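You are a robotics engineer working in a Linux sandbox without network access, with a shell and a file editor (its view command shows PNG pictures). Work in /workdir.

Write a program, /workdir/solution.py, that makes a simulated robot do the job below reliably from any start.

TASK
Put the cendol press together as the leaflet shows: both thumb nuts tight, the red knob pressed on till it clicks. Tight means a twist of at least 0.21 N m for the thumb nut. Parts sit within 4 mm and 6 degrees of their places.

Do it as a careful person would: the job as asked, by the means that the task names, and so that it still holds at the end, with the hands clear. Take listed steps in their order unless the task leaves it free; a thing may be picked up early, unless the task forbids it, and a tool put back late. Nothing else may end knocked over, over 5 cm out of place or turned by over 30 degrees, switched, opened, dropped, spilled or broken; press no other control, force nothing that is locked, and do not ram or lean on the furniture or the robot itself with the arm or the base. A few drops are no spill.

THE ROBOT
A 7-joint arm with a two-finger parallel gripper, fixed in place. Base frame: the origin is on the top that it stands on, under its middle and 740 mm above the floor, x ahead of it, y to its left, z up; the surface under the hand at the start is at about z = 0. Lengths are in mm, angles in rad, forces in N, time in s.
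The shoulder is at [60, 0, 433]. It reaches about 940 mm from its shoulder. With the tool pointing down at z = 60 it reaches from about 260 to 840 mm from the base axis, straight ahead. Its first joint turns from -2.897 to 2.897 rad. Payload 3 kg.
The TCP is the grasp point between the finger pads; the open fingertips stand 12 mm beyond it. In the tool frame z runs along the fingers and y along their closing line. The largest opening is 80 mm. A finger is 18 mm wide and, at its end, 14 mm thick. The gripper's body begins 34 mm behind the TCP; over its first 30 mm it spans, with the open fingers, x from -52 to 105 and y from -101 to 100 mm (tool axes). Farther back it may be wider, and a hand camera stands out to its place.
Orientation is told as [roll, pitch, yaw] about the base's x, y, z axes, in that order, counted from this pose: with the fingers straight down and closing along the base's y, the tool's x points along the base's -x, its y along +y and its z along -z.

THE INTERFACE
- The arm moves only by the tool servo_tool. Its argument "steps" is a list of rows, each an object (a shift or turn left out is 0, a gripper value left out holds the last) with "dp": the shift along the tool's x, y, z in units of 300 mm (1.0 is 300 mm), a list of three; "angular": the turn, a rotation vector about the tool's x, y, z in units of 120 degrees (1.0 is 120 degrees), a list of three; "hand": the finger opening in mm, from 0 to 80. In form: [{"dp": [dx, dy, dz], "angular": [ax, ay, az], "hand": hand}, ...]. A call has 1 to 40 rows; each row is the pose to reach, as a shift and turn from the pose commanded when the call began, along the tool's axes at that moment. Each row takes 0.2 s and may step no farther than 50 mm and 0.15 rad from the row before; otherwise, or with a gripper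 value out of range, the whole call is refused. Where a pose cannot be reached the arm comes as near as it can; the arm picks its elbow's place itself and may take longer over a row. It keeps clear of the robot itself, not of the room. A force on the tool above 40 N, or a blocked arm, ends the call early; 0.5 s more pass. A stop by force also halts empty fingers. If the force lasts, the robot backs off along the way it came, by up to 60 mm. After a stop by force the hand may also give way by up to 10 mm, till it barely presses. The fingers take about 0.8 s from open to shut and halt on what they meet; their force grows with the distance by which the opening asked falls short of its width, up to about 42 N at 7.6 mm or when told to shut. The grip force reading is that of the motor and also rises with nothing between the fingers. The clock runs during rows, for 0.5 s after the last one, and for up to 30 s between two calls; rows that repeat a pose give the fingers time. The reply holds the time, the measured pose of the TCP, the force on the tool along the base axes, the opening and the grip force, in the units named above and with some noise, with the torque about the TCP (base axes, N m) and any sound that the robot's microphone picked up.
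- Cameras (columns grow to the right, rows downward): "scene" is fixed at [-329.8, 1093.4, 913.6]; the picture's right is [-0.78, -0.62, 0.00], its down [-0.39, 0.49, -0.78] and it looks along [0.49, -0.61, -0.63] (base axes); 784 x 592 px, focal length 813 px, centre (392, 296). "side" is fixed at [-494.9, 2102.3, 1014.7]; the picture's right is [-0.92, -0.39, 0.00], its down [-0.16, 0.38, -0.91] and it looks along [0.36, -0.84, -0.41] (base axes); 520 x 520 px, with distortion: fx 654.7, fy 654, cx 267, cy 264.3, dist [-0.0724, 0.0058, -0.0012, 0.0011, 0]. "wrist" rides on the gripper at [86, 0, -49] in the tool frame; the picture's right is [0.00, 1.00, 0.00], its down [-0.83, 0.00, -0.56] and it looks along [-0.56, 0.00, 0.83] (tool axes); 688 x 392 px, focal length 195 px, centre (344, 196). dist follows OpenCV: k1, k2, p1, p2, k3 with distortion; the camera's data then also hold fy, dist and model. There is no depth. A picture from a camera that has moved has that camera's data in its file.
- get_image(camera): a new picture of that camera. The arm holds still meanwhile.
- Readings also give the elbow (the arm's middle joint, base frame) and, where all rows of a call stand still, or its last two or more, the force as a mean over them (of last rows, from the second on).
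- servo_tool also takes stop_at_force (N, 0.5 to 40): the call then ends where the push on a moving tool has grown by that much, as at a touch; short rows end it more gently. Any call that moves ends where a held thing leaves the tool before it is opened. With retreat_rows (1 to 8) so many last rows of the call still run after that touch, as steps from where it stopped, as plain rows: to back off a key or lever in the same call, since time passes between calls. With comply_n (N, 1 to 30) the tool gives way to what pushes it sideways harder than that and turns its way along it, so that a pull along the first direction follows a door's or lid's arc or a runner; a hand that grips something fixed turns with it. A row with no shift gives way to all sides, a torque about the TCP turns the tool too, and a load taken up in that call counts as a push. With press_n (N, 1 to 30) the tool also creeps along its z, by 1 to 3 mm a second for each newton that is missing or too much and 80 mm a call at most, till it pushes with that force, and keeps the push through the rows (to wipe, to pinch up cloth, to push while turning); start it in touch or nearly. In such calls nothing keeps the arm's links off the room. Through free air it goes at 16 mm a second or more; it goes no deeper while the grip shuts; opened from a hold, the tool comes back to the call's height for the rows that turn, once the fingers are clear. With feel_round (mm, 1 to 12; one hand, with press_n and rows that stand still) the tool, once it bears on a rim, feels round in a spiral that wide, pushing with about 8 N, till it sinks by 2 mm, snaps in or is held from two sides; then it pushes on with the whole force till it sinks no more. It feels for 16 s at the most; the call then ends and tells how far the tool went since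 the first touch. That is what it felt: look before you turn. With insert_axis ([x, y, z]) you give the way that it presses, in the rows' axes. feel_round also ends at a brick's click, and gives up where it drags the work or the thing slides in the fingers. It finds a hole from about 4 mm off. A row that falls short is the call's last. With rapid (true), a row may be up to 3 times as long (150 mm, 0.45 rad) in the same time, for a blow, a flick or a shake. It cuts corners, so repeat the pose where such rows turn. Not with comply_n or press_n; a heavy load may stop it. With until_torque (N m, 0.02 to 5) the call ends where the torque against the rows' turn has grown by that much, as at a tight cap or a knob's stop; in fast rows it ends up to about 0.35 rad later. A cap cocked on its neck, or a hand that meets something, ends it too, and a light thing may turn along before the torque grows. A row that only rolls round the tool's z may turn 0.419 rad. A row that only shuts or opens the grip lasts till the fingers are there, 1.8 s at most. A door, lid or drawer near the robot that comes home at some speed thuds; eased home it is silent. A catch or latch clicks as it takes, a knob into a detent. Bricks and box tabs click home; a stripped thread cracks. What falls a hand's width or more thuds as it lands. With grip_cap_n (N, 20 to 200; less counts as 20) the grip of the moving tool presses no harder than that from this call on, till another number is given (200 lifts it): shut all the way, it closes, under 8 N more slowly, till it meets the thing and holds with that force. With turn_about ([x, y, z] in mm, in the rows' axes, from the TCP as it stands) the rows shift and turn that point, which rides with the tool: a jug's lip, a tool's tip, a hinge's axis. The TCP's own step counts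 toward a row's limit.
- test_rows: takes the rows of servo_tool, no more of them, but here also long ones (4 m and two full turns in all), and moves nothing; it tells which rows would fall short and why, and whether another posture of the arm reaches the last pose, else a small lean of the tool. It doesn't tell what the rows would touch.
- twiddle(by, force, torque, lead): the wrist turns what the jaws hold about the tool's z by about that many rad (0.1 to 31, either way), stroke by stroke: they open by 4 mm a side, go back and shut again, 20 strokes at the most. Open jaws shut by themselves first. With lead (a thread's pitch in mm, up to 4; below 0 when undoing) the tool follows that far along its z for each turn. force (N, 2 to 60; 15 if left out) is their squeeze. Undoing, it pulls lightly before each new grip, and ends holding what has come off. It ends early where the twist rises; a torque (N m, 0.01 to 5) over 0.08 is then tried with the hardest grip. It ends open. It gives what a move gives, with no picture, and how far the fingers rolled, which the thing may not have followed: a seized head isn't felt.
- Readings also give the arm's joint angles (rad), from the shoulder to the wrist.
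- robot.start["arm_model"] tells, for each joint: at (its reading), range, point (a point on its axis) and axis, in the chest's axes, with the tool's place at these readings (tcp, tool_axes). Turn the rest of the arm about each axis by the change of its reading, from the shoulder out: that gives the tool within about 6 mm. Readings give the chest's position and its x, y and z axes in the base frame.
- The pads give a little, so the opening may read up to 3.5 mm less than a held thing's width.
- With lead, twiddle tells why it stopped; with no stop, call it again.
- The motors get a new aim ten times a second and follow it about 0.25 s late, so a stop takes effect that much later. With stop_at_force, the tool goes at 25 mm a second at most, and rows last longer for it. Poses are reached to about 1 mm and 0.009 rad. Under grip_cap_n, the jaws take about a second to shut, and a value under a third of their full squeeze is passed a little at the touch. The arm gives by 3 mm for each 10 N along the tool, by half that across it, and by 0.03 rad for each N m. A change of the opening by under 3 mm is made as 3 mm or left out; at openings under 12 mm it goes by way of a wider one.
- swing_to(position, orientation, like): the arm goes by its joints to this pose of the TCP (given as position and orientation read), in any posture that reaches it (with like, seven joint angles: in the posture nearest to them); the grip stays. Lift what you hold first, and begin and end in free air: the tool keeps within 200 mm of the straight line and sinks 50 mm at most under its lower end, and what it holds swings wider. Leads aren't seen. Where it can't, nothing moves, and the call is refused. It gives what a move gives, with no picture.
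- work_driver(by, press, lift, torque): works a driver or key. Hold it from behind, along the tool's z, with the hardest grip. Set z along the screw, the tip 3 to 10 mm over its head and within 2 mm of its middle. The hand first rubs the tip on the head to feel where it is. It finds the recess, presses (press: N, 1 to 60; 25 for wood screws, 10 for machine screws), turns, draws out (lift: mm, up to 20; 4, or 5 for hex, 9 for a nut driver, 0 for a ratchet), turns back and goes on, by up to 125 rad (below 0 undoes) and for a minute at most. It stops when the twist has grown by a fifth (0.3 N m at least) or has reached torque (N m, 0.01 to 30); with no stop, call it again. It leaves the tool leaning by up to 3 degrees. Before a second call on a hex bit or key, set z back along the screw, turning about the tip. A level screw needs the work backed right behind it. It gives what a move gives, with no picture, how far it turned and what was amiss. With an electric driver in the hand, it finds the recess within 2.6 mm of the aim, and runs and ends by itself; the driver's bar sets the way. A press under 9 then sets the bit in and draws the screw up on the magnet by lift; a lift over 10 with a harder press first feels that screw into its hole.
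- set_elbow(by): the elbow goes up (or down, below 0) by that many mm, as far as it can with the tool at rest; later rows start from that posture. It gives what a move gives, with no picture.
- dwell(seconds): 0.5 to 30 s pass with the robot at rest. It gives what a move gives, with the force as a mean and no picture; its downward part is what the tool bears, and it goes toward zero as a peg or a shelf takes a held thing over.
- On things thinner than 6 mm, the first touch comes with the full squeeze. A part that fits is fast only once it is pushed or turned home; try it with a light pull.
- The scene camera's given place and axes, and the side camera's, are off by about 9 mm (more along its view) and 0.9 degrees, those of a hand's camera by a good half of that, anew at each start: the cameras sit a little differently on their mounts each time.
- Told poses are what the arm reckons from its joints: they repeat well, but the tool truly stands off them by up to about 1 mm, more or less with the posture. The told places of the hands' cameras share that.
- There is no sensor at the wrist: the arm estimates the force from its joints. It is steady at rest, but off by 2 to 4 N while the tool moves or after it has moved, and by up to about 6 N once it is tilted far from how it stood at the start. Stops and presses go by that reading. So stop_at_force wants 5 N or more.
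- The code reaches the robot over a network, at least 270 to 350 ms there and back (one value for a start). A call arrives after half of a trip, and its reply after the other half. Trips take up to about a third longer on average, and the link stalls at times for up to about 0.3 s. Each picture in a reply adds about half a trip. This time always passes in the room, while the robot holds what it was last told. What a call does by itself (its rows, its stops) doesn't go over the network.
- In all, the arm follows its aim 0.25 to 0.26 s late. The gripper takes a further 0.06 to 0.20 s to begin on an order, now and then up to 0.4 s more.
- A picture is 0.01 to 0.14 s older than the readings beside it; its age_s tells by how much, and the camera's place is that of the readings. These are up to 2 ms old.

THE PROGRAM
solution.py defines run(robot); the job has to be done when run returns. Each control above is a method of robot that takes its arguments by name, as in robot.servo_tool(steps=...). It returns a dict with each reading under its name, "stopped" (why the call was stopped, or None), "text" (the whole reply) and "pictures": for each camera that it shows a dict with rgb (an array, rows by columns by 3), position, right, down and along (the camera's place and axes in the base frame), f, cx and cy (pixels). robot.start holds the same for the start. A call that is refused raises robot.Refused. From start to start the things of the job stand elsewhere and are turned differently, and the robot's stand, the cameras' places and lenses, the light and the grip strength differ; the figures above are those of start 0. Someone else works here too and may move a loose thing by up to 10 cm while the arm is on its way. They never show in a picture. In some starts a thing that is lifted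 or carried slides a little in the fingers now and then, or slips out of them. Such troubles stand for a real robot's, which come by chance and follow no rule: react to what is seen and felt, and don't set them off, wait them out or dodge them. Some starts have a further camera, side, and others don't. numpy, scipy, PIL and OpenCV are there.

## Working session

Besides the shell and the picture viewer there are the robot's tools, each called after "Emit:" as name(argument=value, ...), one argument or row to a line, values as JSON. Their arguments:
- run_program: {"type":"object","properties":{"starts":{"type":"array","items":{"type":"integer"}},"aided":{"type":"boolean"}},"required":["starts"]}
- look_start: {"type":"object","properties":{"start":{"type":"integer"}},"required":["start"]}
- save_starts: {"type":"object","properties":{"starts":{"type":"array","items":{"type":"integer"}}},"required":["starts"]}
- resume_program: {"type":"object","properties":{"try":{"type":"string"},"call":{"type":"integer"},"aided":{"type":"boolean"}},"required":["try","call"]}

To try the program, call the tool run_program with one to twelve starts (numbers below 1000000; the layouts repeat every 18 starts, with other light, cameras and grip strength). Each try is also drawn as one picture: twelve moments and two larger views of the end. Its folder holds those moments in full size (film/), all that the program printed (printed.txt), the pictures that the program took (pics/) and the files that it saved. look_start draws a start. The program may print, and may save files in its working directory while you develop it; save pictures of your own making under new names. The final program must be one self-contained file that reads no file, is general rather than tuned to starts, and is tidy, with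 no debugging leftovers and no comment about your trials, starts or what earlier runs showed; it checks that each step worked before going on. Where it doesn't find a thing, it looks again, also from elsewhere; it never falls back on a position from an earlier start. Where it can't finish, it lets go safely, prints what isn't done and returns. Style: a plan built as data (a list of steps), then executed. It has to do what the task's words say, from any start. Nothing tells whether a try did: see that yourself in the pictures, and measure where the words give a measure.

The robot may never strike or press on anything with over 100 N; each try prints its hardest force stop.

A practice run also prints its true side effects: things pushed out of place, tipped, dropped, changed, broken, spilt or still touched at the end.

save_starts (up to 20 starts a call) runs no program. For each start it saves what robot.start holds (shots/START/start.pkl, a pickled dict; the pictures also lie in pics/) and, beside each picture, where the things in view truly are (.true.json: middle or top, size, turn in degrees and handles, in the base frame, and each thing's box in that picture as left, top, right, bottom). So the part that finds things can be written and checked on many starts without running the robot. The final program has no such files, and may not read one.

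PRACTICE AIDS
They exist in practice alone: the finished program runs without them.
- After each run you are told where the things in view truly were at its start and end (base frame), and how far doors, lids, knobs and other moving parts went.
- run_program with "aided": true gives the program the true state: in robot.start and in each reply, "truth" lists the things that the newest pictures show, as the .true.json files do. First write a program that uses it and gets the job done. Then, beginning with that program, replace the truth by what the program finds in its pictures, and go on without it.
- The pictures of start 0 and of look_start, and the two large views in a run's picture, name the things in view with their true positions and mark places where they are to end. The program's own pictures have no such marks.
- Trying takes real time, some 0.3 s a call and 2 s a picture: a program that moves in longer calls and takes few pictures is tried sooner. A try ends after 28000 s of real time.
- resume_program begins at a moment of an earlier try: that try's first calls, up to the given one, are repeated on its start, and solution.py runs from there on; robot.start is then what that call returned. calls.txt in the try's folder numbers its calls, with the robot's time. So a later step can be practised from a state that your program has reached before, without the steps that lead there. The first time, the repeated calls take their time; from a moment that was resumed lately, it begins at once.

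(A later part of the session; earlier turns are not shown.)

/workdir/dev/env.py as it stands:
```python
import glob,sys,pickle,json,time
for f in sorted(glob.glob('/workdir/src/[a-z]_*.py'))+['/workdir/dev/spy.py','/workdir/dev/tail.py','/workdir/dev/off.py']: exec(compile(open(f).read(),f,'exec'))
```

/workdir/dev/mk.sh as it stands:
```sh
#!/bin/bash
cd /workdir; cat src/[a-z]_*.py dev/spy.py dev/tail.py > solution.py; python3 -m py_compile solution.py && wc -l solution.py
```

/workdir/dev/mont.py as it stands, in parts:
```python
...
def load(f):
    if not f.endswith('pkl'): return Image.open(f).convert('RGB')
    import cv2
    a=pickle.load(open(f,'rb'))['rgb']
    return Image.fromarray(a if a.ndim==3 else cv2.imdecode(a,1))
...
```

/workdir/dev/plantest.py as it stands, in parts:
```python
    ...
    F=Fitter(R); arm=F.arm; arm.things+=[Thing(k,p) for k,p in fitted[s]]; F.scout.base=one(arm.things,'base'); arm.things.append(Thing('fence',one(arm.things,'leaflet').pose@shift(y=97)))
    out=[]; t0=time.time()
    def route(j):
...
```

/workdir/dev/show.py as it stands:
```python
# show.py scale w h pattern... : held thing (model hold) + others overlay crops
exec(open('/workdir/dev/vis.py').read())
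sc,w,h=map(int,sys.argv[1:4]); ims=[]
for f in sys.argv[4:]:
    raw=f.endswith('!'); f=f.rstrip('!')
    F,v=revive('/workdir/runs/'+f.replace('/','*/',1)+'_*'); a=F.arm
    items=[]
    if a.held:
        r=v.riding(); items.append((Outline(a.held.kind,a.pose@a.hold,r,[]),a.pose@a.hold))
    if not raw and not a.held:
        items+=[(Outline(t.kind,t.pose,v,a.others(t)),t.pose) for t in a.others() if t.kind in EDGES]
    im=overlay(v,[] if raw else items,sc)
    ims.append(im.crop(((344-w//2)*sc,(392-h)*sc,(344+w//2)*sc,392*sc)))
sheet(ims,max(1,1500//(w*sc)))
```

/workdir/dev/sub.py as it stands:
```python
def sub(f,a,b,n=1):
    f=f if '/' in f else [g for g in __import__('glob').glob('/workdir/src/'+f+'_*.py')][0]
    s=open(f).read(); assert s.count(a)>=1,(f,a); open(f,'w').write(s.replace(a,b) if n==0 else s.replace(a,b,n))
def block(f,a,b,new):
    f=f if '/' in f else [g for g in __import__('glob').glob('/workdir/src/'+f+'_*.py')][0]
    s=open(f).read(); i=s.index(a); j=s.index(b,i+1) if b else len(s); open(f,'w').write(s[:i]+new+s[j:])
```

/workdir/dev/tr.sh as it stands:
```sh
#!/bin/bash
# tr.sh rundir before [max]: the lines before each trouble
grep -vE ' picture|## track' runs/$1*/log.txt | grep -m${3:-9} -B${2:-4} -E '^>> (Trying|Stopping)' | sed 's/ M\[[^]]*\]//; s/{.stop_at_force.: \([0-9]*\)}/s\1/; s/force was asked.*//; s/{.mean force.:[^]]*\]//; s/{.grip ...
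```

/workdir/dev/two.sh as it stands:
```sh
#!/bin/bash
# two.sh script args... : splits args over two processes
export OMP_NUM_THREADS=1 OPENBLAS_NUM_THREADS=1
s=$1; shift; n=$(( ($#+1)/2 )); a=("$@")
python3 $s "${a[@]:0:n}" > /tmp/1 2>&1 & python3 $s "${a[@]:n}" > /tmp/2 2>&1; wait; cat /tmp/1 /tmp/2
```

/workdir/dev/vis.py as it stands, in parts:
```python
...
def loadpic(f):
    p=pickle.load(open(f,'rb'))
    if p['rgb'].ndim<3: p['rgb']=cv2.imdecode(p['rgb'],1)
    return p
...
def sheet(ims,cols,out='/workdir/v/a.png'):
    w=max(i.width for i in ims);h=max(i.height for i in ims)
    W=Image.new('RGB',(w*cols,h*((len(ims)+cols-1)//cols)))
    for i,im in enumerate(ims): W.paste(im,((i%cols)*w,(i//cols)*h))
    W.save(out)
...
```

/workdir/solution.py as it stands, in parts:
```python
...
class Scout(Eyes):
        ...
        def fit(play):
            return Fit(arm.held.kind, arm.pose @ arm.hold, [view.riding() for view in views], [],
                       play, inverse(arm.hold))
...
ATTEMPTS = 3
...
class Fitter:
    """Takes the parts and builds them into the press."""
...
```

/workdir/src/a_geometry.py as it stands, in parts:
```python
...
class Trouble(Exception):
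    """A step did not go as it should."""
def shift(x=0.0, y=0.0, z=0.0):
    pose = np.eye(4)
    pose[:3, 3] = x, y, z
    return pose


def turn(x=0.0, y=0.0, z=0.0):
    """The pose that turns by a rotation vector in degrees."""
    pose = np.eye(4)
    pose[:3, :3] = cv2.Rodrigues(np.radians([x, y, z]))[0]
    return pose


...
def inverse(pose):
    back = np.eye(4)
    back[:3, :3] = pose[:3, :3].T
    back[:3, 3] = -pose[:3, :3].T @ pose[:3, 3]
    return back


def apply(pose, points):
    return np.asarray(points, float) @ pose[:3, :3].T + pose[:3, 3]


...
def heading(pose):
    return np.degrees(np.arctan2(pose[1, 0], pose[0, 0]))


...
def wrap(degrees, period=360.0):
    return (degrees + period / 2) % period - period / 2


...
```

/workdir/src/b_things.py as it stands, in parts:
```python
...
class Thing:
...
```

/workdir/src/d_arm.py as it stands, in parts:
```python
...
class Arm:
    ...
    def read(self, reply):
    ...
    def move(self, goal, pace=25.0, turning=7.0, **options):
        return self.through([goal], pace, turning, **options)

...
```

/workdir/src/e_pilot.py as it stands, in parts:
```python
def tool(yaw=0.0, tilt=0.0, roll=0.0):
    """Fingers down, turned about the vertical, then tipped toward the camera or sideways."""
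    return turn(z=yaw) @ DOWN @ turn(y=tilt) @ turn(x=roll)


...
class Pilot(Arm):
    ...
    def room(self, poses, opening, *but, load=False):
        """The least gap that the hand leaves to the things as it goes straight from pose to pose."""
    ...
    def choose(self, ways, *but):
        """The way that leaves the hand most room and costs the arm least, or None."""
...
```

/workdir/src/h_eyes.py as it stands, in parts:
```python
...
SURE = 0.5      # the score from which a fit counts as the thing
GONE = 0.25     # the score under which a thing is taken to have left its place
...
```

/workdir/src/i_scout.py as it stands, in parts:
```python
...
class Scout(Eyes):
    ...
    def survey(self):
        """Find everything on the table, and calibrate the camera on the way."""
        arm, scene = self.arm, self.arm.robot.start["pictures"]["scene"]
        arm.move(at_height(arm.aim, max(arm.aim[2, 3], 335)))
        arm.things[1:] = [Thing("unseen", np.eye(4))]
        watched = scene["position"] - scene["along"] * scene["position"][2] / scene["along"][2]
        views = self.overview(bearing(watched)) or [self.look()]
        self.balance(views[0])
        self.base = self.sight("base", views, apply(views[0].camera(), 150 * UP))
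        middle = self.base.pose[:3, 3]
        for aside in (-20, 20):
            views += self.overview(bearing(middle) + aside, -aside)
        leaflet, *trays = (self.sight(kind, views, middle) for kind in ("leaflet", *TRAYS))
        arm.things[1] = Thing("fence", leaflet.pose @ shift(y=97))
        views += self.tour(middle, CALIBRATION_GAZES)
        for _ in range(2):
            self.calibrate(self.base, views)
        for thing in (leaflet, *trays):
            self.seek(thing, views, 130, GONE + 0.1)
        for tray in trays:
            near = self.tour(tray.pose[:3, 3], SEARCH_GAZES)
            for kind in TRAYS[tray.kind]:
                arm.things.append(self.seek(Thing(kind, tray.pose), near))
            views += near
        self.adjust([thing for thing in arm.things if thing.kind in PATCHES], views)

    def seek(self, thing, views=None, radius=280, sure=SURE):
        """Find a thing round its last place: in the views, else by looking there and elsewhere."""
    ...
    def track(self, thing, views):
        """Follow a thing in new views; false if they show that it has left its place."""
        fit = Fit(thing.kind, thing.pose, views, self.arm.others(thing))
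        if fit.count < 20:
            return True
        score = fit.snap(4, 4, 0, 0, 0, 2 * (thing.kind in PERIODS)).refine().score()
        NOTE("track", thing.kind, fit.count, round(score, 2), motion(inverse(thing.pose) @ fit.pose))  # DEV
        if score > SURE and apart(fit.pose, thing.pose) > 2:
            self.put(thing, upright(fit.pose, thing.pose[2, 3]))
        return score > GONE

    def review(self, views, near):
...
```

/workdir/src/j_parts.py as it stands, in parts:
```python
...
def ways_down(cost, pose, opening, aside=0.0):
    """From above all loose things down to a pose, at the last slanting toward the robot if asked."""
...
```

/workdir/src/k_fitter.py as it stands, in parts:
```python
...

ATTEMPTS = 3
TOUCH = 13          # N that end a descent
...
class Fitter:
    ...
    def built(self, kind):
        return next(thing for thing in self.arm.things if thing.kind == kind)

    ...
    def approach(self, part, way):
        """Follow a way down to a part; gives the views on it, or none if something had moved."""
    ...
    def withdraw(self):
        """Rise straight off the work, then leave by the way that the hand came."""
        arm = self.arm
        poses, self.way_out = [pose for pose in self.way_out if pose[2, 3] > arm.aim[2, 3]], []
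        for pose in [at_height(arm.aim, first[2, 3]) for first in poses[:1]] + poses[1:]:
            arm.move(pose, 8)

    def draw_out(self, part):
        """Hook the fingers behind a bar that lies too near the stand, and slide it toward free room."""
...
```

```bash
cd /workdir && cat > /tmp/a.py <<'E'
exec(open('/workdir/dev/vis.py').read())
fitted=pickle.load(open('/workdir/dev/fitted.pkl','rb'))
for s in range(18):
    d=dict(fitted[s]); y=d['yoke']; t=d['ribbed tray']; b=inverse(t)@y
    st=Thing('stand',np.eye(4))
    print(s,'tray',t[:2,3].round(),round(heading(t)),'yoke',y[:3,3].round(),round(heading(y)),'in tray',b[:2,3].round(),round(wrap(heading(b),180)), 'ends',apply(y,[(-92,0,0),(92,0,0)])[:,:2].round().tolist())
E
python3 /tmp/a.py; dev/tr.sh 037_start4 12 1; ls runs/037_start4 | head -3; ls runs/037_start4/film
```

```text
0 tray [285.  11.] -90 yoke [189.  11.  19.] -90 in tray [ -0. -95.] 0 ends [[190.0, 103.0], [189.0, -81.0]]
1 tray [295.  58.] -91 yoke [200.  59.  19.] -91 in tray [  0. -95.] 0 ends [[201.0, 151.0], [198.0, -33.0]]
2 tray [ 139. -267.] -137 yoke [  75. -200.   19.] -137 in tray [  0. -93.] 0 ends [[142.0, -136.0], [8.0, -263.0]]
3 tray [285. -89.] -90 yoke [190. -89.  19.] -90 in tray [  0. -95.] 0 ends [[190.0, 3.0], [190.0, -181.0]]
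4 tray [280.  20.] -93 yoke [185.  24.  19.] -93 in tray [  0. -95.] 0 ends [[189.0, 116.0], [180.0, -68.0]]
5 tray [285.  10.] -90 yoke [190.  10.  19.] -90 in tray [  0. -95.] 0 ends [[190.0, 102.0], [190.0, -82.0]]
6 tray [ 139. -265.] -135 yoke [  71. -198.   19.] -135 in tray [  0. -95.] 0 ends [[136.0, -133.0], [6.0, -263.0]]
7 tray [ 209. -195.] -135 yoke [ 142. -128.   19.] -135 in tray [  0. -95.] 0 ends [[207.0, -63.0], [77.0, -193.0]]
8 tray [282.  13.] -87 yoke [187.   7.  19.] -87 in tray [  0. -95.] 0 ends [[182.0, 99.0], [192.0, -85.0]]
9 tray [280. -62.] -88 yoke [187. -66.  19.] -88 in tray [  0. -93.] 0 ends [[184.0, 26.0], [191.0, -158.0]]
10 tray [286. 110.] -90 yoke [191. 110.  19.] -90 in tray [  0. -95.] 0 ends [[191.0, 202.0], [191.0, 18.0]]
11 tray [286. -90.] -90 yoke [190. -90.  19.] -90 in tray [  1. -96.] 0 ends [[190.0, 2.0], [190.0, -182.0]]
12 tray [279.  57.] -87 yoke [184.  52.  19.] -87 in tray [ -1. -95.] 0 ends [[179.0, 144.0], [189.0, -40.0]]
13 tray [282.  72.] -88 yoke [187.  68.  19.] -88 in tray [  0. -95.] 0 ends [[184.0, 160.0], [190.0, -24.0]]
14 tray [279. -43.] -83 yoke [185. -55.  19.] -83 in tray [  0. -95.] 0 ends [[173.0, 36.0], [196.0, -146.0]]
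15 tray [ 141. -265.] -135 yoke [  75. -197.   19.] -136 in tray [ -2. -94.] -1 ends [[140.0, -132.0], [9.0, -261.0]]
16 tray [284.  11.] -90 yoke [190.  10.  19.] -90 in tray [  0. -94.] 0 ends [[190.0, 102.0], [190.0, -82.0]]
17 tray [ 209. -194.] -135 yoke [ 142. -127.   19.] -135 in tray [  0. -95.] 0 ends [[207.0, -62.0], [77.0, -192.0]]
369 t606.8 servo4 p[249.4,338.1,280.6] o[-.002,.773,.949] F[-.4,.2,-1.6] w63.8/.0 q[1.01,.23,.02,2.19,.05,1.5,.06] 
371 t609.5 servo7 p[322.9,285.0,280.8] o[.0,.771,.949] F[-.8,.4,-.2] w63.8/.0 q[.91,.23,-.05,2.19,-.06,1.5,-.07] 
pinpoint base 188 .89 [-.28 -.04 .04 -. . .04] err [.2 1. . -.2]
inspect lid 131 .76 [1.31 .79 -.6] .1 err [.5 .4 -.6]
>> The lid is in place.
STEP yoke 0 cpu 33
373 t612.2 swing p[201.7,30.4,189.9] o[-.002,1.045,-.054] F[1.1,.4,.9] w63.8/.0 q[.48,.16,-.38,2.81,.18,1.23,-.03] 
374 t613.8 servo1 p[202.1,31.2,189.8] o[-.002,1.047,-.049] F[.9,-1.1,.7] w59.8/.1 q[.49,.16,-.38,2.81,.18,1.23,-.03] }
375 t614.8 servo1 p[202.1,31.2,189.8] o[-.002,1.047,-.049] F[1.0,-1.1,.6] w59.8/.1 q[.49,.16,-.38,2.81,.18,1.23,-.03] }
377 t617.3 servo6 p[202.3,31.4,103.6] o[.0,1.049,-.047] F[1.1,.4,1.1] w59.8/.1 q[.44,.52,-.26,2.7,.34,1.02,-.17] 
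pinpoint yoke 209 .73 [. .71 .56 . -. .01] err [.6 . .6 .3]
379 t621.2 servo13 s10 p[168.1,25.3,59.1] o[-.001,1.047,-.049] F[2.0,.2,.5] w59.8/.0 q[.4,.69,-.18,2.71,.43,.86,-.24] {'out of reach,approached as far as the arm can': "row 13 (row 13: the arm would m
>> Trying again: the arm was stopped on its way.
003_survey_tour.pkl
005_survey_tour.pkl
007_survey_tour.pkl
00_0s.png
01_24s.png
02_63s.png
03_86s.png
04_114s.png
05_165s.png
06_207s.png
07_286s.png
08_357s.png
09_441s.png
10_605s.png
11_667s.png
```

View /workdir/shots/4/pics/000_scene.png

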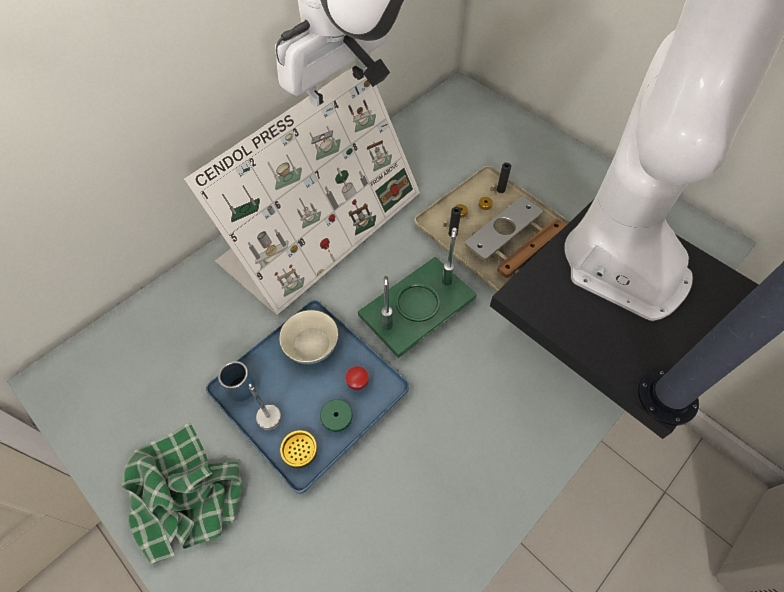

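```bash
cd /workdir && cp -r src /tmp/src_037 && python3 - <<'E'
import sys; sys.path.insert(0,'dev')
from sub import *
block('k','    def draw_out','    def take','''    def draw_out(self, part):
        """Rest the fingertips on a bar that lies too near the stand, and slide it toward free room."""
        arm, tray = self.arm, self.built("ribbed tray").pose
        bar = inverse(tray) @ part.pose
        bar = bar @ turn(z=180 * (abs(heading(bar)) > 90))
        way = arm.choose((way for x, tilt in product((0, -20, 20), (45, 52, 60)) for way in ways_down(
            abs(x) / 10, tray @ bar @ shift(x, 4, 15) @ tool(90, tilt) @ shift(9, 0, -12), 60, 40)), part)
        if not way:
            raise Trouble(f"the hand has no room at the {part.kind}")
        if self.approach(part, way):
            arm.move(shift(z=-6) @ arm.aim, 1, stop_at_force=7)
            arm.move(tray @ shift(np.clip(bar[0, 3], -10, 10), -4, bar[2, 3]) @ inverse(tray @ bar) @ arm.aim, 4, 2)
            self.way_out = [shift(z=80) @ arm.aim]
            self.withdraw()
            self.scout.seek(part)

''')
E
python3 dev/res.py 037_start4 372 8
```

```text
(no output)
```

Emit:
resume_program(
  try="037_start4",
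  call=372,
  aided=true,
)

```text
start 4: the program ran to its end; ended at 1403 s after 446 calls; force stops 0; side effects: none; picture: runs/038_start4/film.png
truly, at the start (base frame, mm): press base middle [263.0, 277.0, 89.0], turned -95.0 degrees; enamel bowl middle [345.0, 475.0, 24.0], turned -90.0 degrees; spacer middle [332.0, 95.0, 41.0], turned -13.0 degrees; spacer middle [337.0, -73.0, 41.0], turned -71.0 degrees; cradle plate middle [258.0, 20.0, 23.0], turned -93.0 degrees; yoke bar middle [185.0, 24.0, 25.0], turned -93.0 degrees; sieve cup middle [210.0, 617.0, 15.0], turned -90.0 degrees; barrel middle [370.0, 617.0, 34.0], turned -90.0 degrees; plunger middle [290.0, 617.0, 78.0], turned -90.0 degrees; barrel lid middle [210.0, 535.0, 12.0], turned -90.0 degrees; thumb nut middle [356.0, 43.0, 12.0], turned -93.0 degrees; thumb nut middle [331.0, -11.0, 12.0], turned 137.0 degrees; palm knob middle [231.0, 466.0, 20.0], turned 115.0 degrees; cendol press leaflet middle [546.0, 273.0, 133.0], turned -88.0 degrees
truly, at the end (base frame, mm): press base middle [263.0, 277.0, 89.0], turned -95.0 degrees; enamel bowl middle [263.0, 278.0, 38.0], turned 138.0 degrees; spacer middle [255.0, 202.0, 115.0], turned 2.0 degrees; spacer middle [270.0, 353.0, 115.0], turned 10.0 degrees; cradle plate middle [262.0, 277.0, 74.0], turned -95.0 degrees; yoke bar middle [188.0, 23.0, 25.0], turned -93.0 degrees; sieve cup middle [262.0, 277.0, 82.0], turned 104.0 degrees; barrel middle [262.0, 278.0, 112.0], turned -56.0 degrees; plunger middle [262.0, 278.0, 156.0], turned 96.0 degrees; barrel lid middle [262.0, 279.0, 144.0], turned -161.0 degrees; thumb nut middle [356.0, 43.0, 12.0], turned -93.0 degrees; thumb nut middle [331.0, -11.0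, 12.0], turned 137.0 degrees; palm knob middle [231.0, 466.0, 20.0], turned 115.0 degrees; ribbed tray middle [280.0, 19.0, 10.0], turned -93.0 degrees; cendol press leaflet middle [546.0, 273.0, 133.0], turned -88.0 degrees
Trying again: the hand did not get to the yoke.
Trying again: the hand did not get to the yoke.
Stopping: the hand did not get to the yoke. Not fitted: yoke, nut, nut, knob.
```

```bash
cd /workdir && cat > dev/l.sh <<'E'
#!/bin/bash
# l.sh rundir from count
grep -vE ' picture|## track' runs/$1*/log.txt | grep -m1 -A${3:-20} -E "$2" | sed 's/ M\[[^]]*\]//; s/{.stop_at_force.: \([0-9]*\)}/s\1/; s/force was asked.*//; s/{.mean force.:[^]]*\]//; s/{.grip_cap_n.: 200}//; s/  */ /g; s/\[ /[/g; s/ \]/]/g; s/\b0\././g; s/^## //' | cut -c1-${W:-170}
E
chmod +x dev/l.sh; dev/l.sh 038_start4 STEP 26
```

```text
STEP yoke 0 cpu 1
1 t612.6 swing p[234.2,28.1,190.3] o[-.002,1.049,-.05] F[1.3,-.2,-.1] w63.8/.0 q[.26,.21,-.18,2.71,.13,1.28,-.01] 
2 t614.1 servo1 p[234.1,28.1,190.3] o[-.002,1.049,-.05] F[.6,.4,.3] w59.8/.2 q[.26,.21,-.19,2.71,.14,1.28,-.01] }
3 t615.1 servo1 p[234.1,28.1,190.3] o[-.002,1.049,-.05] F[.6,.4,.4] w59.8/.0 q[.26,.21,-.19,2.71,.14,1.28,-.01] }
5 t617.7 servo6 p[234.4,28.1,112.5] o[-.002,1.051,-.051] F[2.5,-.6,.3] w59.8/.0 q[.24,.49,-.14,2.63,.2,1.08,-.07] 
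pinpoint yoke 325 .66 [-.01 .74 .17 -. -. -.03] err [.6 . .2 .2]
7 t621.7 servo13 s10 p[195.4,23.3,62.6] o[-.002,1.051,-.051] F[2.5,-1.8,.1] w59.8/.0 q[.22,.66,-.1,2.66,.25,.89,-.12] 
8 t623.5 servo5 s9 p[195.7,23.5,47.9] o[-.002,1.049,-.05] F[1.2,1.1,.9] w59.8/.0 q[.22,.71,-.09,2.63,.26,.87,-.12] 
10 t626.0 servo6 s7 p[195.0,23.5,44.7] o[-.002,1.049,-.049] F[1.1,-.9,1.5] w59.8/.1 q[.21,.72,-.09,2.63,.26,.86,-.13] stopped in row 6: the force on the tool changed by a
11 t631.4 servo23 p[284.6,19.2,45.0] o[-.002,1.048,-.051] F[1.7,1.2,-.5] w59.8/.1 q[.2,.76,-.12,2.38,.2,1.07,-.09] 
12 t634.2 servo10 p[284.1,19.5,125.1] o[-.002,1.048,-.051] F[.8,1.0,-2.4] w59.8/.0 q[.22,.5,-.16,2.5,.16,1.2,-.06] 
13 t636.5 swing p[265.4,-30.1,226.6] o[.0,.527,-.597] F[1.5,-.9,-1.2] w59.8/.0 q[-.47,-.3,.23,2.98,.28,.98,.11] 
15 t639.1 swing p[287.1,43.5,223.3] o[.0,.557,.188] F[.4,-1.4,.2] w59.8/.1 q[.14,-.17,.05,2.87,.01,.99,-.01] 
17 t641.6 swing p[239.6,104.4,226.3] o[-.004,.524,.977] F[.6,-.9,-.8] w59.8/.1 q[.78,-.3,-.16,2.99,-.26,.96,-.13] 
seek yoke .6629492042464201 [185.1 24.18 19.28]
19 t644.7 swing p[234.8,28.8,190.2] o[-.004,1.051,-.054] F[1.9,-.9,-.4] w59.8/.0 q[.28,.21,-.2,2.71,.14,1.28,-.01] 
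20 t645.7 servo1 p[234.7,28.9,190.3] o[-.004,1.049,-.05] F[1.9,-.9,-.3] w59.8/.0 q[.28,.21,-.2,2.71,.14,1.28,-.01] }
21 t646.7 servo1 p[234.7,28.9,190.3] o[-.004,1.049,-.05] F[1.9,-.9,-.3] w59.8/.0 q[.28,.21,-.2,2.71,.14,1.28,-.01] }
23 t649.3 servo6 p[234.8,28.9,112.8] o[-.003,1.051,-.051] F[2.8,-.9,-.7] w59.8/.0 q[.23,.49,-.13,2.63,.2,1.08,-.06] 
pinpoint yoke 325 .67 [.05 .65 .2 -. -. .03] err [.7 .1 .2 .2]
25 t653.3 servo13 s10 p[195.8,23.6,62.8] o[-.003,1.051,-.051] F[3.1,.0,.1] w59.8/.0 q[.21,.66,-.09,2.66,.24,.89,-.11] 
26 t655.1 servo5 s9 p[196.2,23.5,47.9] o[-.003,1.051,-.051] F[1.1,1.0,1.4] w59.8/.1 q[.2,.71,-.08,2.63,.25,.87,-.11] 
28 t657.8 servo7 s7 p[195.3,23.7,44.9] o[-.002,1.051,-.049] F[.3,-.2,.0] w59.8/.0 q[.2,.72,-.08,2.63,.25,.86,-.12] stopped in row 7: the force on the tool changed by as m
29 t663.4 servo24 p[287.8,21.4,45.2] o[-.003,1.051,-.024] F[1.1,-2.2,.8] w59.8/.1 q[.2,.76,-.11,2.37,.18,1.08,-.08] 
30 t666.2 servo10 p[287.8,21.9,125.0] o[-.004,1.049,-.024] F[1.4,-.4,.0] w59.8/.0 q[.22,.5,-.14,2.49,.14,1.21,-.05] 
31 t668.6 swing p[264.7,-29.7,226.4] o[.002,.522,-.597] F[1.2,.0,-.8] w59.8/.2 q[-.46,-.3,.23,2.99,.29,.97,.11] 
33 t671.1 swing p[287.9,43.6,222.9] o[-.004,.557,.19] F[.7,-2.3,-.9] w59.8/.1 q[.13,-.17,.06,2.87,.01,1.0,-.01] 
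```

```bash
cd /workdir && python3 - <<'E'
import sys; sys.path.insert(0,'dev')
from sub import *
sub('k','''            arm.move(shift(z=-6) @ arm.aim, 1, stop_at_force=7)
''','''            arm.move(shift(z=-6) @ arm.aim, 1, stop_at_force=7)
            arm.move(shift(z=-1.5) @ arm.aim)
''')
E
python3 dev/res.py 037_start4 372 8; cat >> solution.py <<'E'
def _stop(self,step): raise Trouble('dev stop')
Fitter.carry=_stop; ATTEMPTS=1
_d=Fitter.draw_out; _n=[0]
def _do(self,p):
    _n[0]+=1
    if _n[0]>2: raise Trouble('dev stop2')
    _d(self,p)
Fitter.draw_out=_do
E
```

```text
(no output)
```

Emit:
resume_program(
  try="037_start4",
  call=372,
  aided=true,
)

```text
start 4: the program ran to its end; ended at 677 s after 38 calls; force stops 0; side effects: none; picture: runs/039_start4/film.png
truly, at the start (base frame, mm): press base middle [263.0, 277.0, 89.0], turned -95.0 degrees; enamel bowl middle [345.0, 475.0, 24.0], turned -90.0 degrees; spacer middle [332.0, 95.0, 41.0], turned -13.0 degrees; spacer middle [337.0, -73.0, 41.0], turned -71.0 degrees; cradle plate middle [258.0, 20.0, 23.0], turned -93.0 degrees; yoke bar middle [185.0, 24.0, 25.0], turned -93.0 degrees; sieve cup middle [210.0, 617.0, 15.0], turned -90.0 degrees; barrel middle [370.0, 617.0, 34.0], turned -90.0 degrees; plunger middle [290.0, 617.0, 78.0], turned -90.0 degrees; barrel lid middle [210.0, 535.0, 12.0], turned -90.0 degrees; thumb nut middle [356.0, 43.0, 12.0], turned -93.0 degrees; thumb nut middle [331.0, -11.0, 12.0], turned 137.0 degrees; palm knob middle [231.0, 466.0, 20.0], turned 115.0 degrees; cendol press leaflet middle [546.0, 273.0, 133.0], turned -88.0 degrees
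truly, at the end (base frame, mm): press base middle [263.0, 277.0, 89.0], turned -95.0 degrees; enamel bowl middle [263.0, 278.0, 38.0], turned 138.0 degrees; spacer middle [255.0, 202.0, 115.0], turned 2.0 degrees; spacer middle [270.0, 353.0, 115.0], turned 10.0 degrees; cradle plate middle [262.0, 277.0, 74.0], turned -95.0 degrees; yoke bar middle [185.0, 24.0, 25.0], turned -93.0 degrees; sieve cup middle [262.0, 277.0, 82.0], turned 104.0 degrees; barrel middle [262.0, 278.0, 112.0], turned -56.0 degrees; plunger middle [262.0, 278.0, 156.0], turned 96.0 degrees; barrel lid middle [262.0, 279.0, 144.0], turned -161.0 degrees; thumb nut middle [356.0, 43.0, 12.0], turned -93.0 degrees; thumb nut middle [331.0, -11.0, 12.0], turned 137.0 degrees; palm knob middle [231.0, 466.0, 20.0], turned 115.0 degrees; ribbed tray middle [280.0, 19.0, 10.0], turned -93.0 degrees; cendol press leaflet middle [546.0, 273.0, 133.0], turned -88.0 degrees
Stopping: dev stop2. Not fitted: yoke, nut, nut, knob.
```

```bash
cd /workdir && dev/l.sh 039_start4 ' s9 ' 28
```

```text
(no output)
```

```bash
cd /workdir && dev/l.sh 039_start4 'force.: 9' 4; dev/l.sh 039_start4 '^27 ' 4;  python3 dev/show.py 2 500 330 039_start4/009!
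```

```text
8 t623.6 servo6 s9 p[195.1,23.7,47.9] o[.0,1.047,-.049] F[.5,-.1,-.1] w59.8/.0 q[.2,.71,-.08,2.63,.25,.86,-.12] 
10 t626.3 servo7 s7 p[194.7,23.7,45.0] o[.0,1.047,-.049] F[1.0,-.2,.4] w59.8/.0 q[.2,.72,-.08,2.63,.25,.86,-.12] stopped in row 7: the force on the tool changed by as muc
11 t627.3 servo1 p[195.1,23.3,44.9] o[.0,1.051,-.049] F[4.2,.4,11.9] w59.8/.0 q[.2,.72,-.08,2.63,.25,.86,-.12] 
12 t632.7 servo23 p[284.5,18.4,42.9] o[.0,1.047,-.049] F[1.3,.9,.2] w59.8/.0 q[.18,.76,-.11,2.38,.19,1.06,-.09] 
13 t635.7 servo11 p[283.9,18.6,123.0] o[-.001,1.047,-.049] F[2.4,-1.4,-.4] w59.8/.2 q[.2,.5,-.14,2.5,.15,1.2,-.05] 
27 t656.8 servo6 s9 p[195.5,23.4,47.7] o[.007,1.047,-.04] F[1.6,.1,.4] w59.8/.1 q[.2,.71,-.08,2.63,.25,.86,-.12] 
29 t659.3 servo6 s7 p[194.7,23.7,44.8] o[.005,1.047,-.042] F[2.7,.2,1.1] w59.8/.0 q[.2,.72,-.08,2.63,.25,.86,-.12] stopped in row 6: the force on the tool changed by as m
30 t660.3 servo1 p[194.9,23.7,44.8] o[.002,1.049,-.045] F[1.1,1.2,3.0] w59.8/.1 q[.2,.72,-.08,2.63,.25,.86,-.12] 
31 t666.0 servo24 p[289.0,19.1,43.4] o[.007,1.047,-.04] F[-.4,.7,-.8] w59.8/.1 q[.18,.76,-.11,2.37,.19,1.07,-.09] 
32 t669.0 servo11 p[289.1,18.8,123.3] o[.007,1.045,-.041] F[.7,.4,.7] w59.8/.1 q[.2,.51,-.14,2.48,.15,1.21,-.06] 
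```

View /workdir/v/a.png

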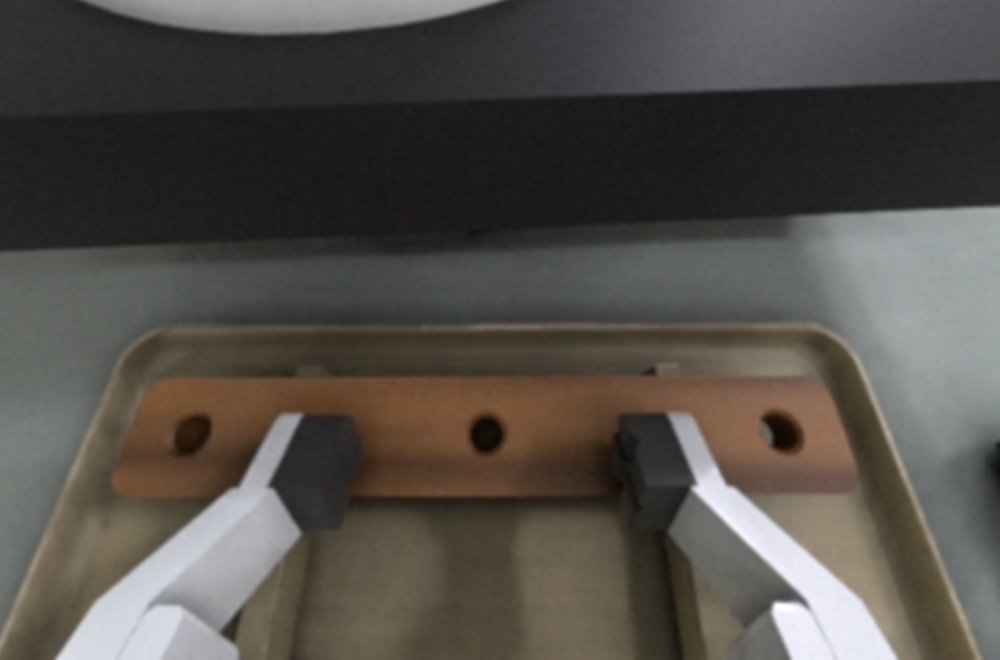

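```bash
cd /workdir && python3 - <<'E'
import sys; sys.path.insert(0,'dev')
from sub import *
block('k','    def draw_out','    def take','''    def draw_out(self, part):
        """Hook the fingers over a bar that lies too near the stand, and slide it toward free room."""
        arm, tray = self.arm, self.built("ribbed tray").pose
        bar = inverse(tray) @ part.pose
        bar = bar @ turn(z=180 * (abs(heading(bar)) > 90))
        both = [ways_down(abs(x) / 10, tray @ bar @ shift(x, -15, 24.5) @ tool(90, tilt), 60, 40)
                for x, tilt in product((0, -15, 15), (60, 65))]
        one_end = [ways_down(12, tray @ bar @ shift(x, -28, 23) @ tool(90 + yaw, 50), 0, 40)
                   for x, yaw in product((-70, 70), (0, -20, 20, -40, 40))]
        way = arm.choose(sum(both + one_end, []))
        if not way:
            raise Trouble(f"the hand has no room at the {part.kind}")
        if self.approach(part, way):
            arm.move(shift(z=-4.5) @ arm.aim, 1, stop_at_force=7)
            end = shift(np.clip(bar[0, 3], -10, 10), -4, bar[2, 3]) if way.opening else shift(y=50) @ bar
            arm.move(tray @ end @ inverse(tray @ bar) @ arm.aim, 4, 2, stop_at_force=12)
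            self.way_out = [shift(z=80) @ arm.aim]
            self.withdraw()
            self.scout.seek(part)

''')
E
python3 dev/res.py 037_start4 372 8; cat >> solution.py <<'E'
def _stop(self,step): raise Trouble('dev stop')
Fitter.carry=_stop; ATTEMPTS=1
_d=Fitter.draw_out; _n=[0]
def _do(self,p):
    _n[0]+=1
    if _n[0]>2: raise Trouble('dev stop2')
    _d(self,p)
Fitter.draw_out=_do
E
```

```text
(no output)
```

Emit:
resume_program(
  try="037_start4",
  call=372,
  aided=true,
)

```text
start 4: the program ran to its end; ended at 687 s after 46 calls; force stops 0; side effects: press yoke is still touched; picture: runs/040_start4/film.png
truly, at the start (base frame, mm): press base middle [263.0, 277.0, 89.0], turned -95.0 degrees; enamel bowl middle [345.0, 475.0, 24.0], turned -90.0 degrees; spacer middle [332.0, 95.0, 41.0], turned -13.0 degrees; spacer middle [337.0, -73.0, 41.0], turned -71.0 degrees; cradle plate middle [258.0, 20.0, 23.0], turned -93.0 degrees; yoke bar middle [185.0, 24.0, 25.0], turned -93.0 degrees; sieve cup middle [210.0, 617.0, 15.0], turned -90.0 degrees; barrel middle [370.0, 617.0, 34.0], turned -90.0 degrees; plunger middle [290.0, 617.0, 78.0], turned -90.0 degrees; barrel lid middle [210.0, 535.0, 12.0], turned -90.0 degrees; thumb nut middle [356.0, 43.0, 12.0], turned -93.0 degrees; thumb nut middle [331.0, -11.0, 12.0], turned 137.0 degrees; palm knob middle [231.0, 466.0, 20.0], turned 115.0 degrees; cendol press leaflet middle [546.0, 273.0, 133.0], turned -88.0 degrees
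truly, at the end (base frame, mm): press base middle [263.0, 277.0, 89.0], turned -95.0 degrees; enamel bowl middle [263.0, 278.0, 38.0], turned 138.0 degrees; spacer middle [255.0, 202.0, 115.0], turned 2.0 degrees; spacer middle [270.0, 353.0, 115.0], turned 10.0 degrees; cradle plate middle [262.0, 277.0, 74.0], turned -95.0 degrees; yoke bar middle [270.0, 19.0, 92.0], turned -92.0 degrees; sieve cup middle [262.0, 277.0, 82.0], turned 104.0 degrees; barrel middle [262.0, 278.0, 112.0], turned -56.0 degrees; plunger middle [262.0, 278.0, 156.0], turned 96.0 degrees; barrel lid middle [262.0, 279.0, 144.0], turned -161.0 degrees; thumb nut middle [356.0, 43.0, 12.0], turned -93.0 degrees; thumb nut middle [339.0, -13.0, 12.0], turned 130.0 degrees; palm knob middle [231.0, 466.0, 20.0], turned 115.0 degrees; ribbed tray middle [280.0, 19.0, 10.0], turned -93.0 degrees; cendol press leaflet middle [546.0, 273.0, 133.0], turned -88.0 degrees
Stopping: dev stop. Not fitted: yoke, nut, nut, knob.
```

```bash
cd /workdir && dev/l.sh 040_start4 'force.: 10' 26
```

```text
7 t622.9 servo13 s10 p[170.9,25.2,58.4] o[.005,1.14,-.044] F[1.6,-.2,-.3] w59.8/.1 q[.35,.73,-.17,2.64,.36,.96,-.21] 
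8 t624.9 servo6 s9 p[170.9,25.0,43.2] o[.005,1.138,-.044] F[1.4,.2,.5] w59.8/.1 q[.34,.79,-.15,2.61,.37,.93,-.22] 
10 t627.5 servo5 s7 p[170.8,24.9,40.6] o[.004,1.138,-.045] F[1.7,.1,-.8] w59.8/.1 q[.34,.8,-.15,2.61,.38,.93,-.22] stopped in row 5: the force on the tool changed by as m
11 t632.9 servo23 s12 p[259.4,20.3,41.5] o[.003,1.138,-.043] F[.4,.6,3.2] w59.8/.0 q[.31,.82,-.2,2.38,.29,1.13,-.17] 
12 t635.9 servo11 p[259.4,20.5,120.9] o[.003,1.138,-.043] F[2.3,-.6,.8] w59.8/.0 q[.34,.56,-.26,2.51,.22,1.25,-.12] 
13 t638.3 swing p[265.1,-30.1,226.5] o[-.002,.522,-.595] F[1.4,-.7,-.8] w59.8/.2 q[-.46,-.3,.23,2.99,.28,.97,.11] 
MOVED yoke [185. 24. 25.] [272. 19. 25.] tilt 0
MOVED nut [331. -11. 12.] [339. -13. 12.] tilt 0
15 t640.9 swing p[287.0,44.0,222.9] o[-.004,.56,.188] F[1.3,-1.8,.0] w59.8/.0 q[.13,-.17,.07,2.87,.01,1.0,-.01] 
17 t643.4 swing p[239.2,104.3,226.1] o[-.002,.524,.976] F[-.3,.8,.8] w59.8/.0 q[.78,-.3,-.15,2.99,-.26,.96,-.13] 
seek yoke .7163515876543368 [271.99 19.7 19.03]
19 t646.9 swing p[324.7,79.3,220.5] o[.187,.709,1.351] F[-1.7,.7,.2] w59.8/.1 q[.13,.02,.37,2.7,-.42,1.11,-.46] 
20 t649.5 swing p[427.1,97.1,249.9] o[.391,.433,1.679] F[.6,-.1,-.6] w59.8/.1 q[-.83,.31,1.21,2.41,-.56,1.24,-.79] 
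21 t651.4 swing p[273.5,57.3,190.2] o[.386,.433,1.679] F[-.6,2.1,.6] w59.8/.1 q[-1.41,.4,1.68,2.89,-.8,1.06,-.54] 
22 t652.6 servo1 p[273.7,57.3,190.2] o[.388,.433,1.679] F[-.5,2.3,.6] w50.0/.1 q[-1.41,.4,1.67,2.89,-.8,1.06,-.54] }
23 t653.6 servo1 p[273.7,57.3,190.2] o[.388,.433,1.679] F[-.6,2.3,.7] w50.0/.1 q[-1.41,.4,1.67,2.89,-.8,1.06,-.54] }
25 t657.5 swing p[343.7,-23.4,246.9] o[.002,.176,-.822] F[-1.2,-.2,-.6] w50.0/.0 q[-.37,-.37,.3,2.98,.36,.68,.43] 
27 t659.9 swing p[435.0,-13.5,222.6] o[-.003,.56,-.04] F[1.4,-1.5,.9] w50.0/.1 q[-.01,.18,-.02,2.4,.0,1.11,.0] 
29 t662.4 swing p[344.5,2.2,246.3] o[-.002,.175,.756] F[.0,-.9,2.8] w50.0/.1 q[.29,-.37,-.29,2.98,-.36,.68,-.43] 
seek nut .7284338007712579 [339.44 -12.8 3.72]
31 t664.5 swing p[344.0,2.4,250.1] o[.072,.253,.768] F[.1,1.0,.3] w50.0/.1 q[.25,-.32,-.22,2.92,-.25,.8,-.51] 
32 t667.0 swing p[265.4,-19.5,177.9] o[.319,.654,1.26] F[.5,.5,1.1] w50.0/.1 q[-.39,.02,.54,2.91,-.51,.91,-.54] 
33 t669.8 swing p[273.1,56.9,190.3] o[.391,.429,1.682] F[.0,-1.5,-.1] w50.0/.1 q[-1.41,.41,1.68,2.89,-.8,1.06,-.54] 
34 t670.8 servo1 p[273.1,56.8,190.3] o[.391,.429,1.681] F[.0,-1.3,-.1] w50.0/.0 q[-1.41,.4,1.68,2.89,-.79,1.06,-.54] }
35 t671.8 servo1 p[273.1,56.8,190.3] o[.391,.429,1.681] F[.1,-1.4,-.1] w50.0/.0 q[-1.41,.4,1.68,2.89,-.79,1.06,-.54] }
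37 t675.1 servo7 p[272.8,57.1,93.6] o[.218,.405,1.613] F[-1.3,.9,.3] w50.0/.0 q[-1.88,-.44,2.53,2.95,.22,.25,-1.14] 
pinpoint yoke 300 .68 [.03 -.53 .64 . . -.07] err [-.5 .7 .6 -.3]
```

```bash
cd /workdir && grep -l "left the tool" runs/*/log.txt; for r in $(grep -l "left the tool" runs/*/log.txt); do grep -vE ' picture|## track' $r | grep -B9 -A6 "left the tool" | sed 's/ M\[[^]]*\]//; s/ q\[[^]]*\]//' | cut -c1-190; done
```

```text
runs/026_start3/log.txt
## pinpoint yoke 268 0.81 [ 0.39 -0.05 -0.04 -0.   -0.   -0.09] err [ 0.6  0.1 -0.   0.1]
450 t730.8 servo11 {'stop_at_force': 10} p[273.7,-126.9,44.0] o[-0.002,0.349,-1.57] F[0.3,1.0,1.0] w50.2/0.1  
451 t732.6 servo5 {'stop_at_force': 9} p[273.9,-126.4,29.0] o[-0.002,0.347,-1.571] F[-1.1,-0.2,1.2] w50.2/0.0  
## pinpoint yoke 356 0.79 [ 0.02 -0.05 -0.04 -0.    0.   -0.  ] err [ 0.5  0.1 -0.   0.1]
453 t734.4 servo1  p[273.6,-126.6,29.0] o[-0.002,0.347,-1.571] F[-0.2,-0.2,0.7] w27.4/43.0  {'mean force': [-0.34,-0.36,0.63]}
## gauge yoke 75 0.77 0.77 [-0.34  0.09  0.06  0.11 -0.12 -0.03] [-0.36  0.1   0.08  0.01 -0.14 -0.06] err [-0.4 -0.3 -0.3  0.1]
455 t736.2 servo2  p[273.7,-126.5,43.7] o[-0.002,0.347,-1.569] F[0.4,-1.3,-2.1] w27.4/43.2  
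456 t738.5 servo7  p[273.6,-126.8,93.4] o[-0.002,0.347,-1.571] F[-0.7,2.0,-1.9] w27.4/42.6  
## gauge yoke 74 0.91 0.91 [ 0.    0.03  0.08 -0.09 -0.11 -0.04] [-0.21  0.02  0.17  0.03 -0.14  0.01] err [-0.4 -0.5 -0.   0.1]
458 t741.2 swing  p[367.5,-166.0,179.1] o[-0.005,0.342,-1.576] F[-1.8,1.1,-2.5] w0.0/30.8 the held thing left the tool; the commanded pose is now the  
>> Trying again: the arm was stopped on its way.
459 t742.7 servo1  p[366.6,-165.5,178.7] o[-0.004,0.344,-1.576] F[-1.6,0.8,-1.1] w39.9/0.1  {'mean force': [-1.62,0.61,-1.15]}
460 t744.4 swing  p[295.2,-143.7,239.8] o[0.005,0.349,-1.185] F[0.6,-0.1,-0.7] w39.9/0.0  
## MOVED yoke [274. -90.  89.] [ 323. -155.   21.] tilt 156
462 t746.6 swing  p[368.8,-129.5,222.7] o[0.002,0.561,-0.395] F[-1.2,0.6,1.5] w39.9/0.1  
464 t748.8 swing  p[327.0,-67.3,239.5] o[-0.005,0.35,0.393] F[-2.3,-2.1,0.5] w39.9/0.0  
```

```bash
cd /workdir && cat > /tmp/a.py <<'E'
exec(open('/workdir/dev/vis.py').read())
sheet([Image.open(f'/workdir/shots/{s}/pics/000_scene.png').resize((470,355)) for s in (2,3,7,10,14,15)],3)
fitted=pickle.load(open('/workdir/dev/fitted.pkl','rb'))
for s in range(18):
    d=dict(fitted[s]); L=inverse(d['leaflet'])
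    print(s,[ (L@d[k])[:2,3].round().tolist() for k in('ribbed tray','base','blue tray')], L[:2,3].round(), round(heading(L)))
p=loadpic(sorted(glob.glob('/workdir/runs/026_start3/461_*'))[0]); print([t for t in p['truth'] if 'yoke' in t['name']])
E
python3 /tmp/a.py
```

```text
0 [[272.0, -274.0], [19.0, -299.0], [-264.0, -263.0]] [ 288. -558.] 91
1 [[357.0, -256.0], [78.0, -241.0], [-168.0, -270.0]] [ 425. -548.] 92
2 [[187.0, -268.0], [-54.0, -232.0], [-339.0, -246.0]] [  86. -551.] 133
3 [[225.0, -280.0], [-32.0, -243.0], [-307.0, -241.0]] [ 121. -560.] 87
4 [[243.0, -275.0], [-15.0, -283.0], [-271.0, -252.0]] [ 254. -555.] 88
5 [[311.0, -282.0], [65.0, -307.0], [-210.0, -260.0]] [ 321. -567.] 90
6 [[271.0, -259.0], [12.0, -242.0], [-253.0, -268.0]] [ 186. -546.] 136
7 [[192.0, -263.0], [-101.0, -239.0], [-335.0, -270.0]] [ 207. -549.] 136
8 [[239.0, -263.0], [-12.0, -256.0], [-298.0, -250.0]] [ 252. -545.] 90
9 [[163.0, -279.0], [-79.0, -242.0], [-332.0, -252.0]] [ 101. -559.] 90
10 [[317.0, -277.0], [42.0, -279.0], [-207.0, -268.0]] [ 422. -564.] 89
11 [[280.0, -277.0], [12.0, -260.0], [-256.0, -251.0]] [ 181. -560.] 88
12 [[277.0, -292.0], [4.0, -246.0], [-256.0, -250.0]] [ 329. -572.] 89
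13 [[299.0, -283.0], [48.0, -297.0], [-213.0, -262.0]] [ 366. -566.] 89
14 [[219.0, -294.0], [-28.0, -239.0], [-311.0, -256.0]] [ 162. -570.] 87
15 [[251.0, -271.0], [-8.0, -225.0], [-271.0, -245.0]] [ 149. -552.] 132
16 [[341.0, -259.0], [78.0, -240.0], [-183.0, -258.0]] [ 352. -543.] 90
17 [[245.0, -283.0], [-4.0, -286.0], [-288.0, -266.0]] [ 255. -568.] 135
[{'name': 'yoke bar', 'centre': [323.0, -155.0, 21.0], 'size': [184.0, 28.0, 12.0], 'yaw': -63.0, 'tilt': 156, 'foot_top_z': [4.0, 38.0]}]
```

View /workdir/v/a.png

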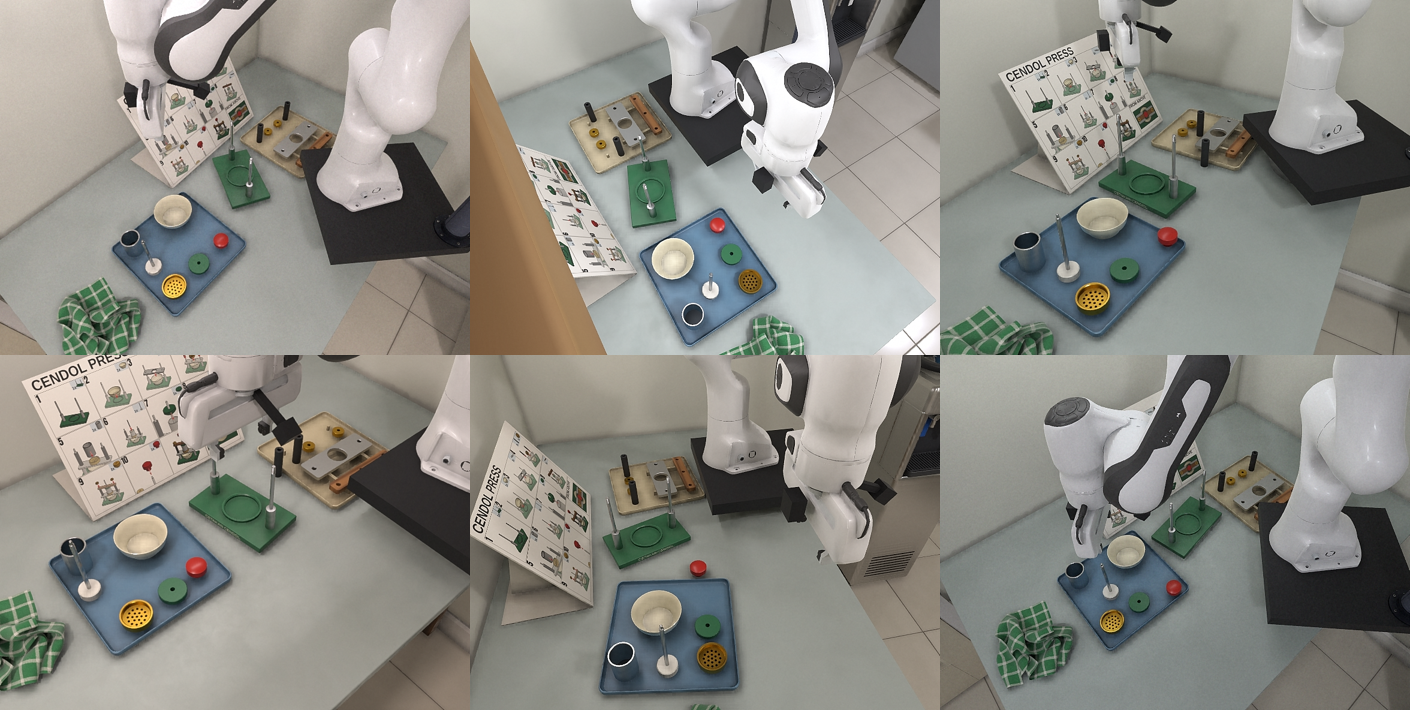

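```bash
cd /workdir && python3 - <<'E'
import sys; sys.path.insert(0,'dev')
from sub import *
sub('k','''            arm.move(tray @ end @ inverse(tray @ bar) @ arm.aim, 4, 2, stop_at_force=12)
''','''            steeper = shift(0, -14, 12) @ turn(x=14) @ shift(0, 14, -12)
            arm.move(tray @ end @ steeper @ inverse(tray @ bar) @ arm.aim, 4, 2, stop_at_force=12)
''')
sub('k','ATTEMPTS = 3','ATTEMPTS = 5')
sub('i','        return score > GONE\n','        return score > GONE or fit.quality > SURE\n')
sub('i','''        arm.things[1] = Thing("fence", leaflet.pose @ shift(y=97))
''','''        beside = (inverse(leaflet.pose) @ trays[1].pose)[0, 3]
        arm.things[1:2] = [Thing("fence", leaflet.pose @ wall) for wall in (
            shift(y=97), turn(z=-90 * np.sign(beside)) @ shift(y=abs(beside) + 290))]
''')
sub('dev/plantest.py',"    out=[]; t0","    L=one(arm.things,'leaflet').pose; arm.things.append(Thing('fence',L@turn(z=-90)@shift(y=(inverse(L)@one(arm.things,'ribbed tray').pose)[0,3]+290)))\n    out=[]; t0")
E
time dev/two.sh dev/plantest.py 0 2 3 7 8 11 15 16; dev/mk.sh
```

```text
0 bow 14/14|cra 7/3 e5|spa 14/7|spa 14/7|sie 3/2|bar 14/14|plu 14/14|lid 11/5|HOOK x-0 r3.1|yok 5/5 e4|nut 5/8|nut 5/8|kno 2/14 33s
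2 bow 14/14|cra 9/14|spa 14/7|spa 14/7|sie 3/2|bar 14/14|plu 14/14|lid 11/5|HOOK x0 r3.1|yok 8/5|nut 5/8|nut 5/8|kno 9/14 28s
3 bow 14/14|cra 10/5 e4|spa 14/7|spa 14/7|sie 3/2|bar 14/14|plu 14/14|lid 11/5|HOOK x0 r3.1|yok 8/5|nut 5/8|nut 5/8|kno 5/14 31s
7 bow 14/14|cra 10/3 e4|spa 14/7|spa 14/7|sie 3/3|bar 14/14|plu 14/14|lid 11/5|HOOK x0 r2.7|yok 6/5 e2|nut 5/8|nut 5/8|kno 10/14 28s
8 bow 14/14|cra 6/3 e5|spa 14/7|spa 14/7|sie 3/2|bar 14/14|plu 14/14|lid 11/5|HOOK x0 r3.1|yok 5/5 e4|nut 5/8|nut 5/8|kno 10/14 31s
11 bow 14/14|cra 9/5 e4|spa 13/7|spa 14/7|sie 3/2|bar 14/14|plu 14/14|lid 11/5|HOOK x1 r3.1|yok 8/5|nut 5/8|nut 5/8|kno 9/14 29s
15 bow 12/14|cra 9/14 e3|spa 14/7|spa 14/7|sie 3/3|bar 14/11|plu 14/14|lid 11/5|yok 1/5 e4|nut 5/8|nut 5/8|kno 5/14 27s
16 bow 14/14|cra 10/3 e5|spa 14/7|spa 14/7|sie 3/2|bar 14/14|plu 14/14|lid 4/5|HOOK x0 r3.1|yok 5/5 e4|nut 5/8|nut 5/8|kno 10/14 28s
1704 solution.py
real	2m1.189s
user	3m53.332s
sys	0m0.750s
```

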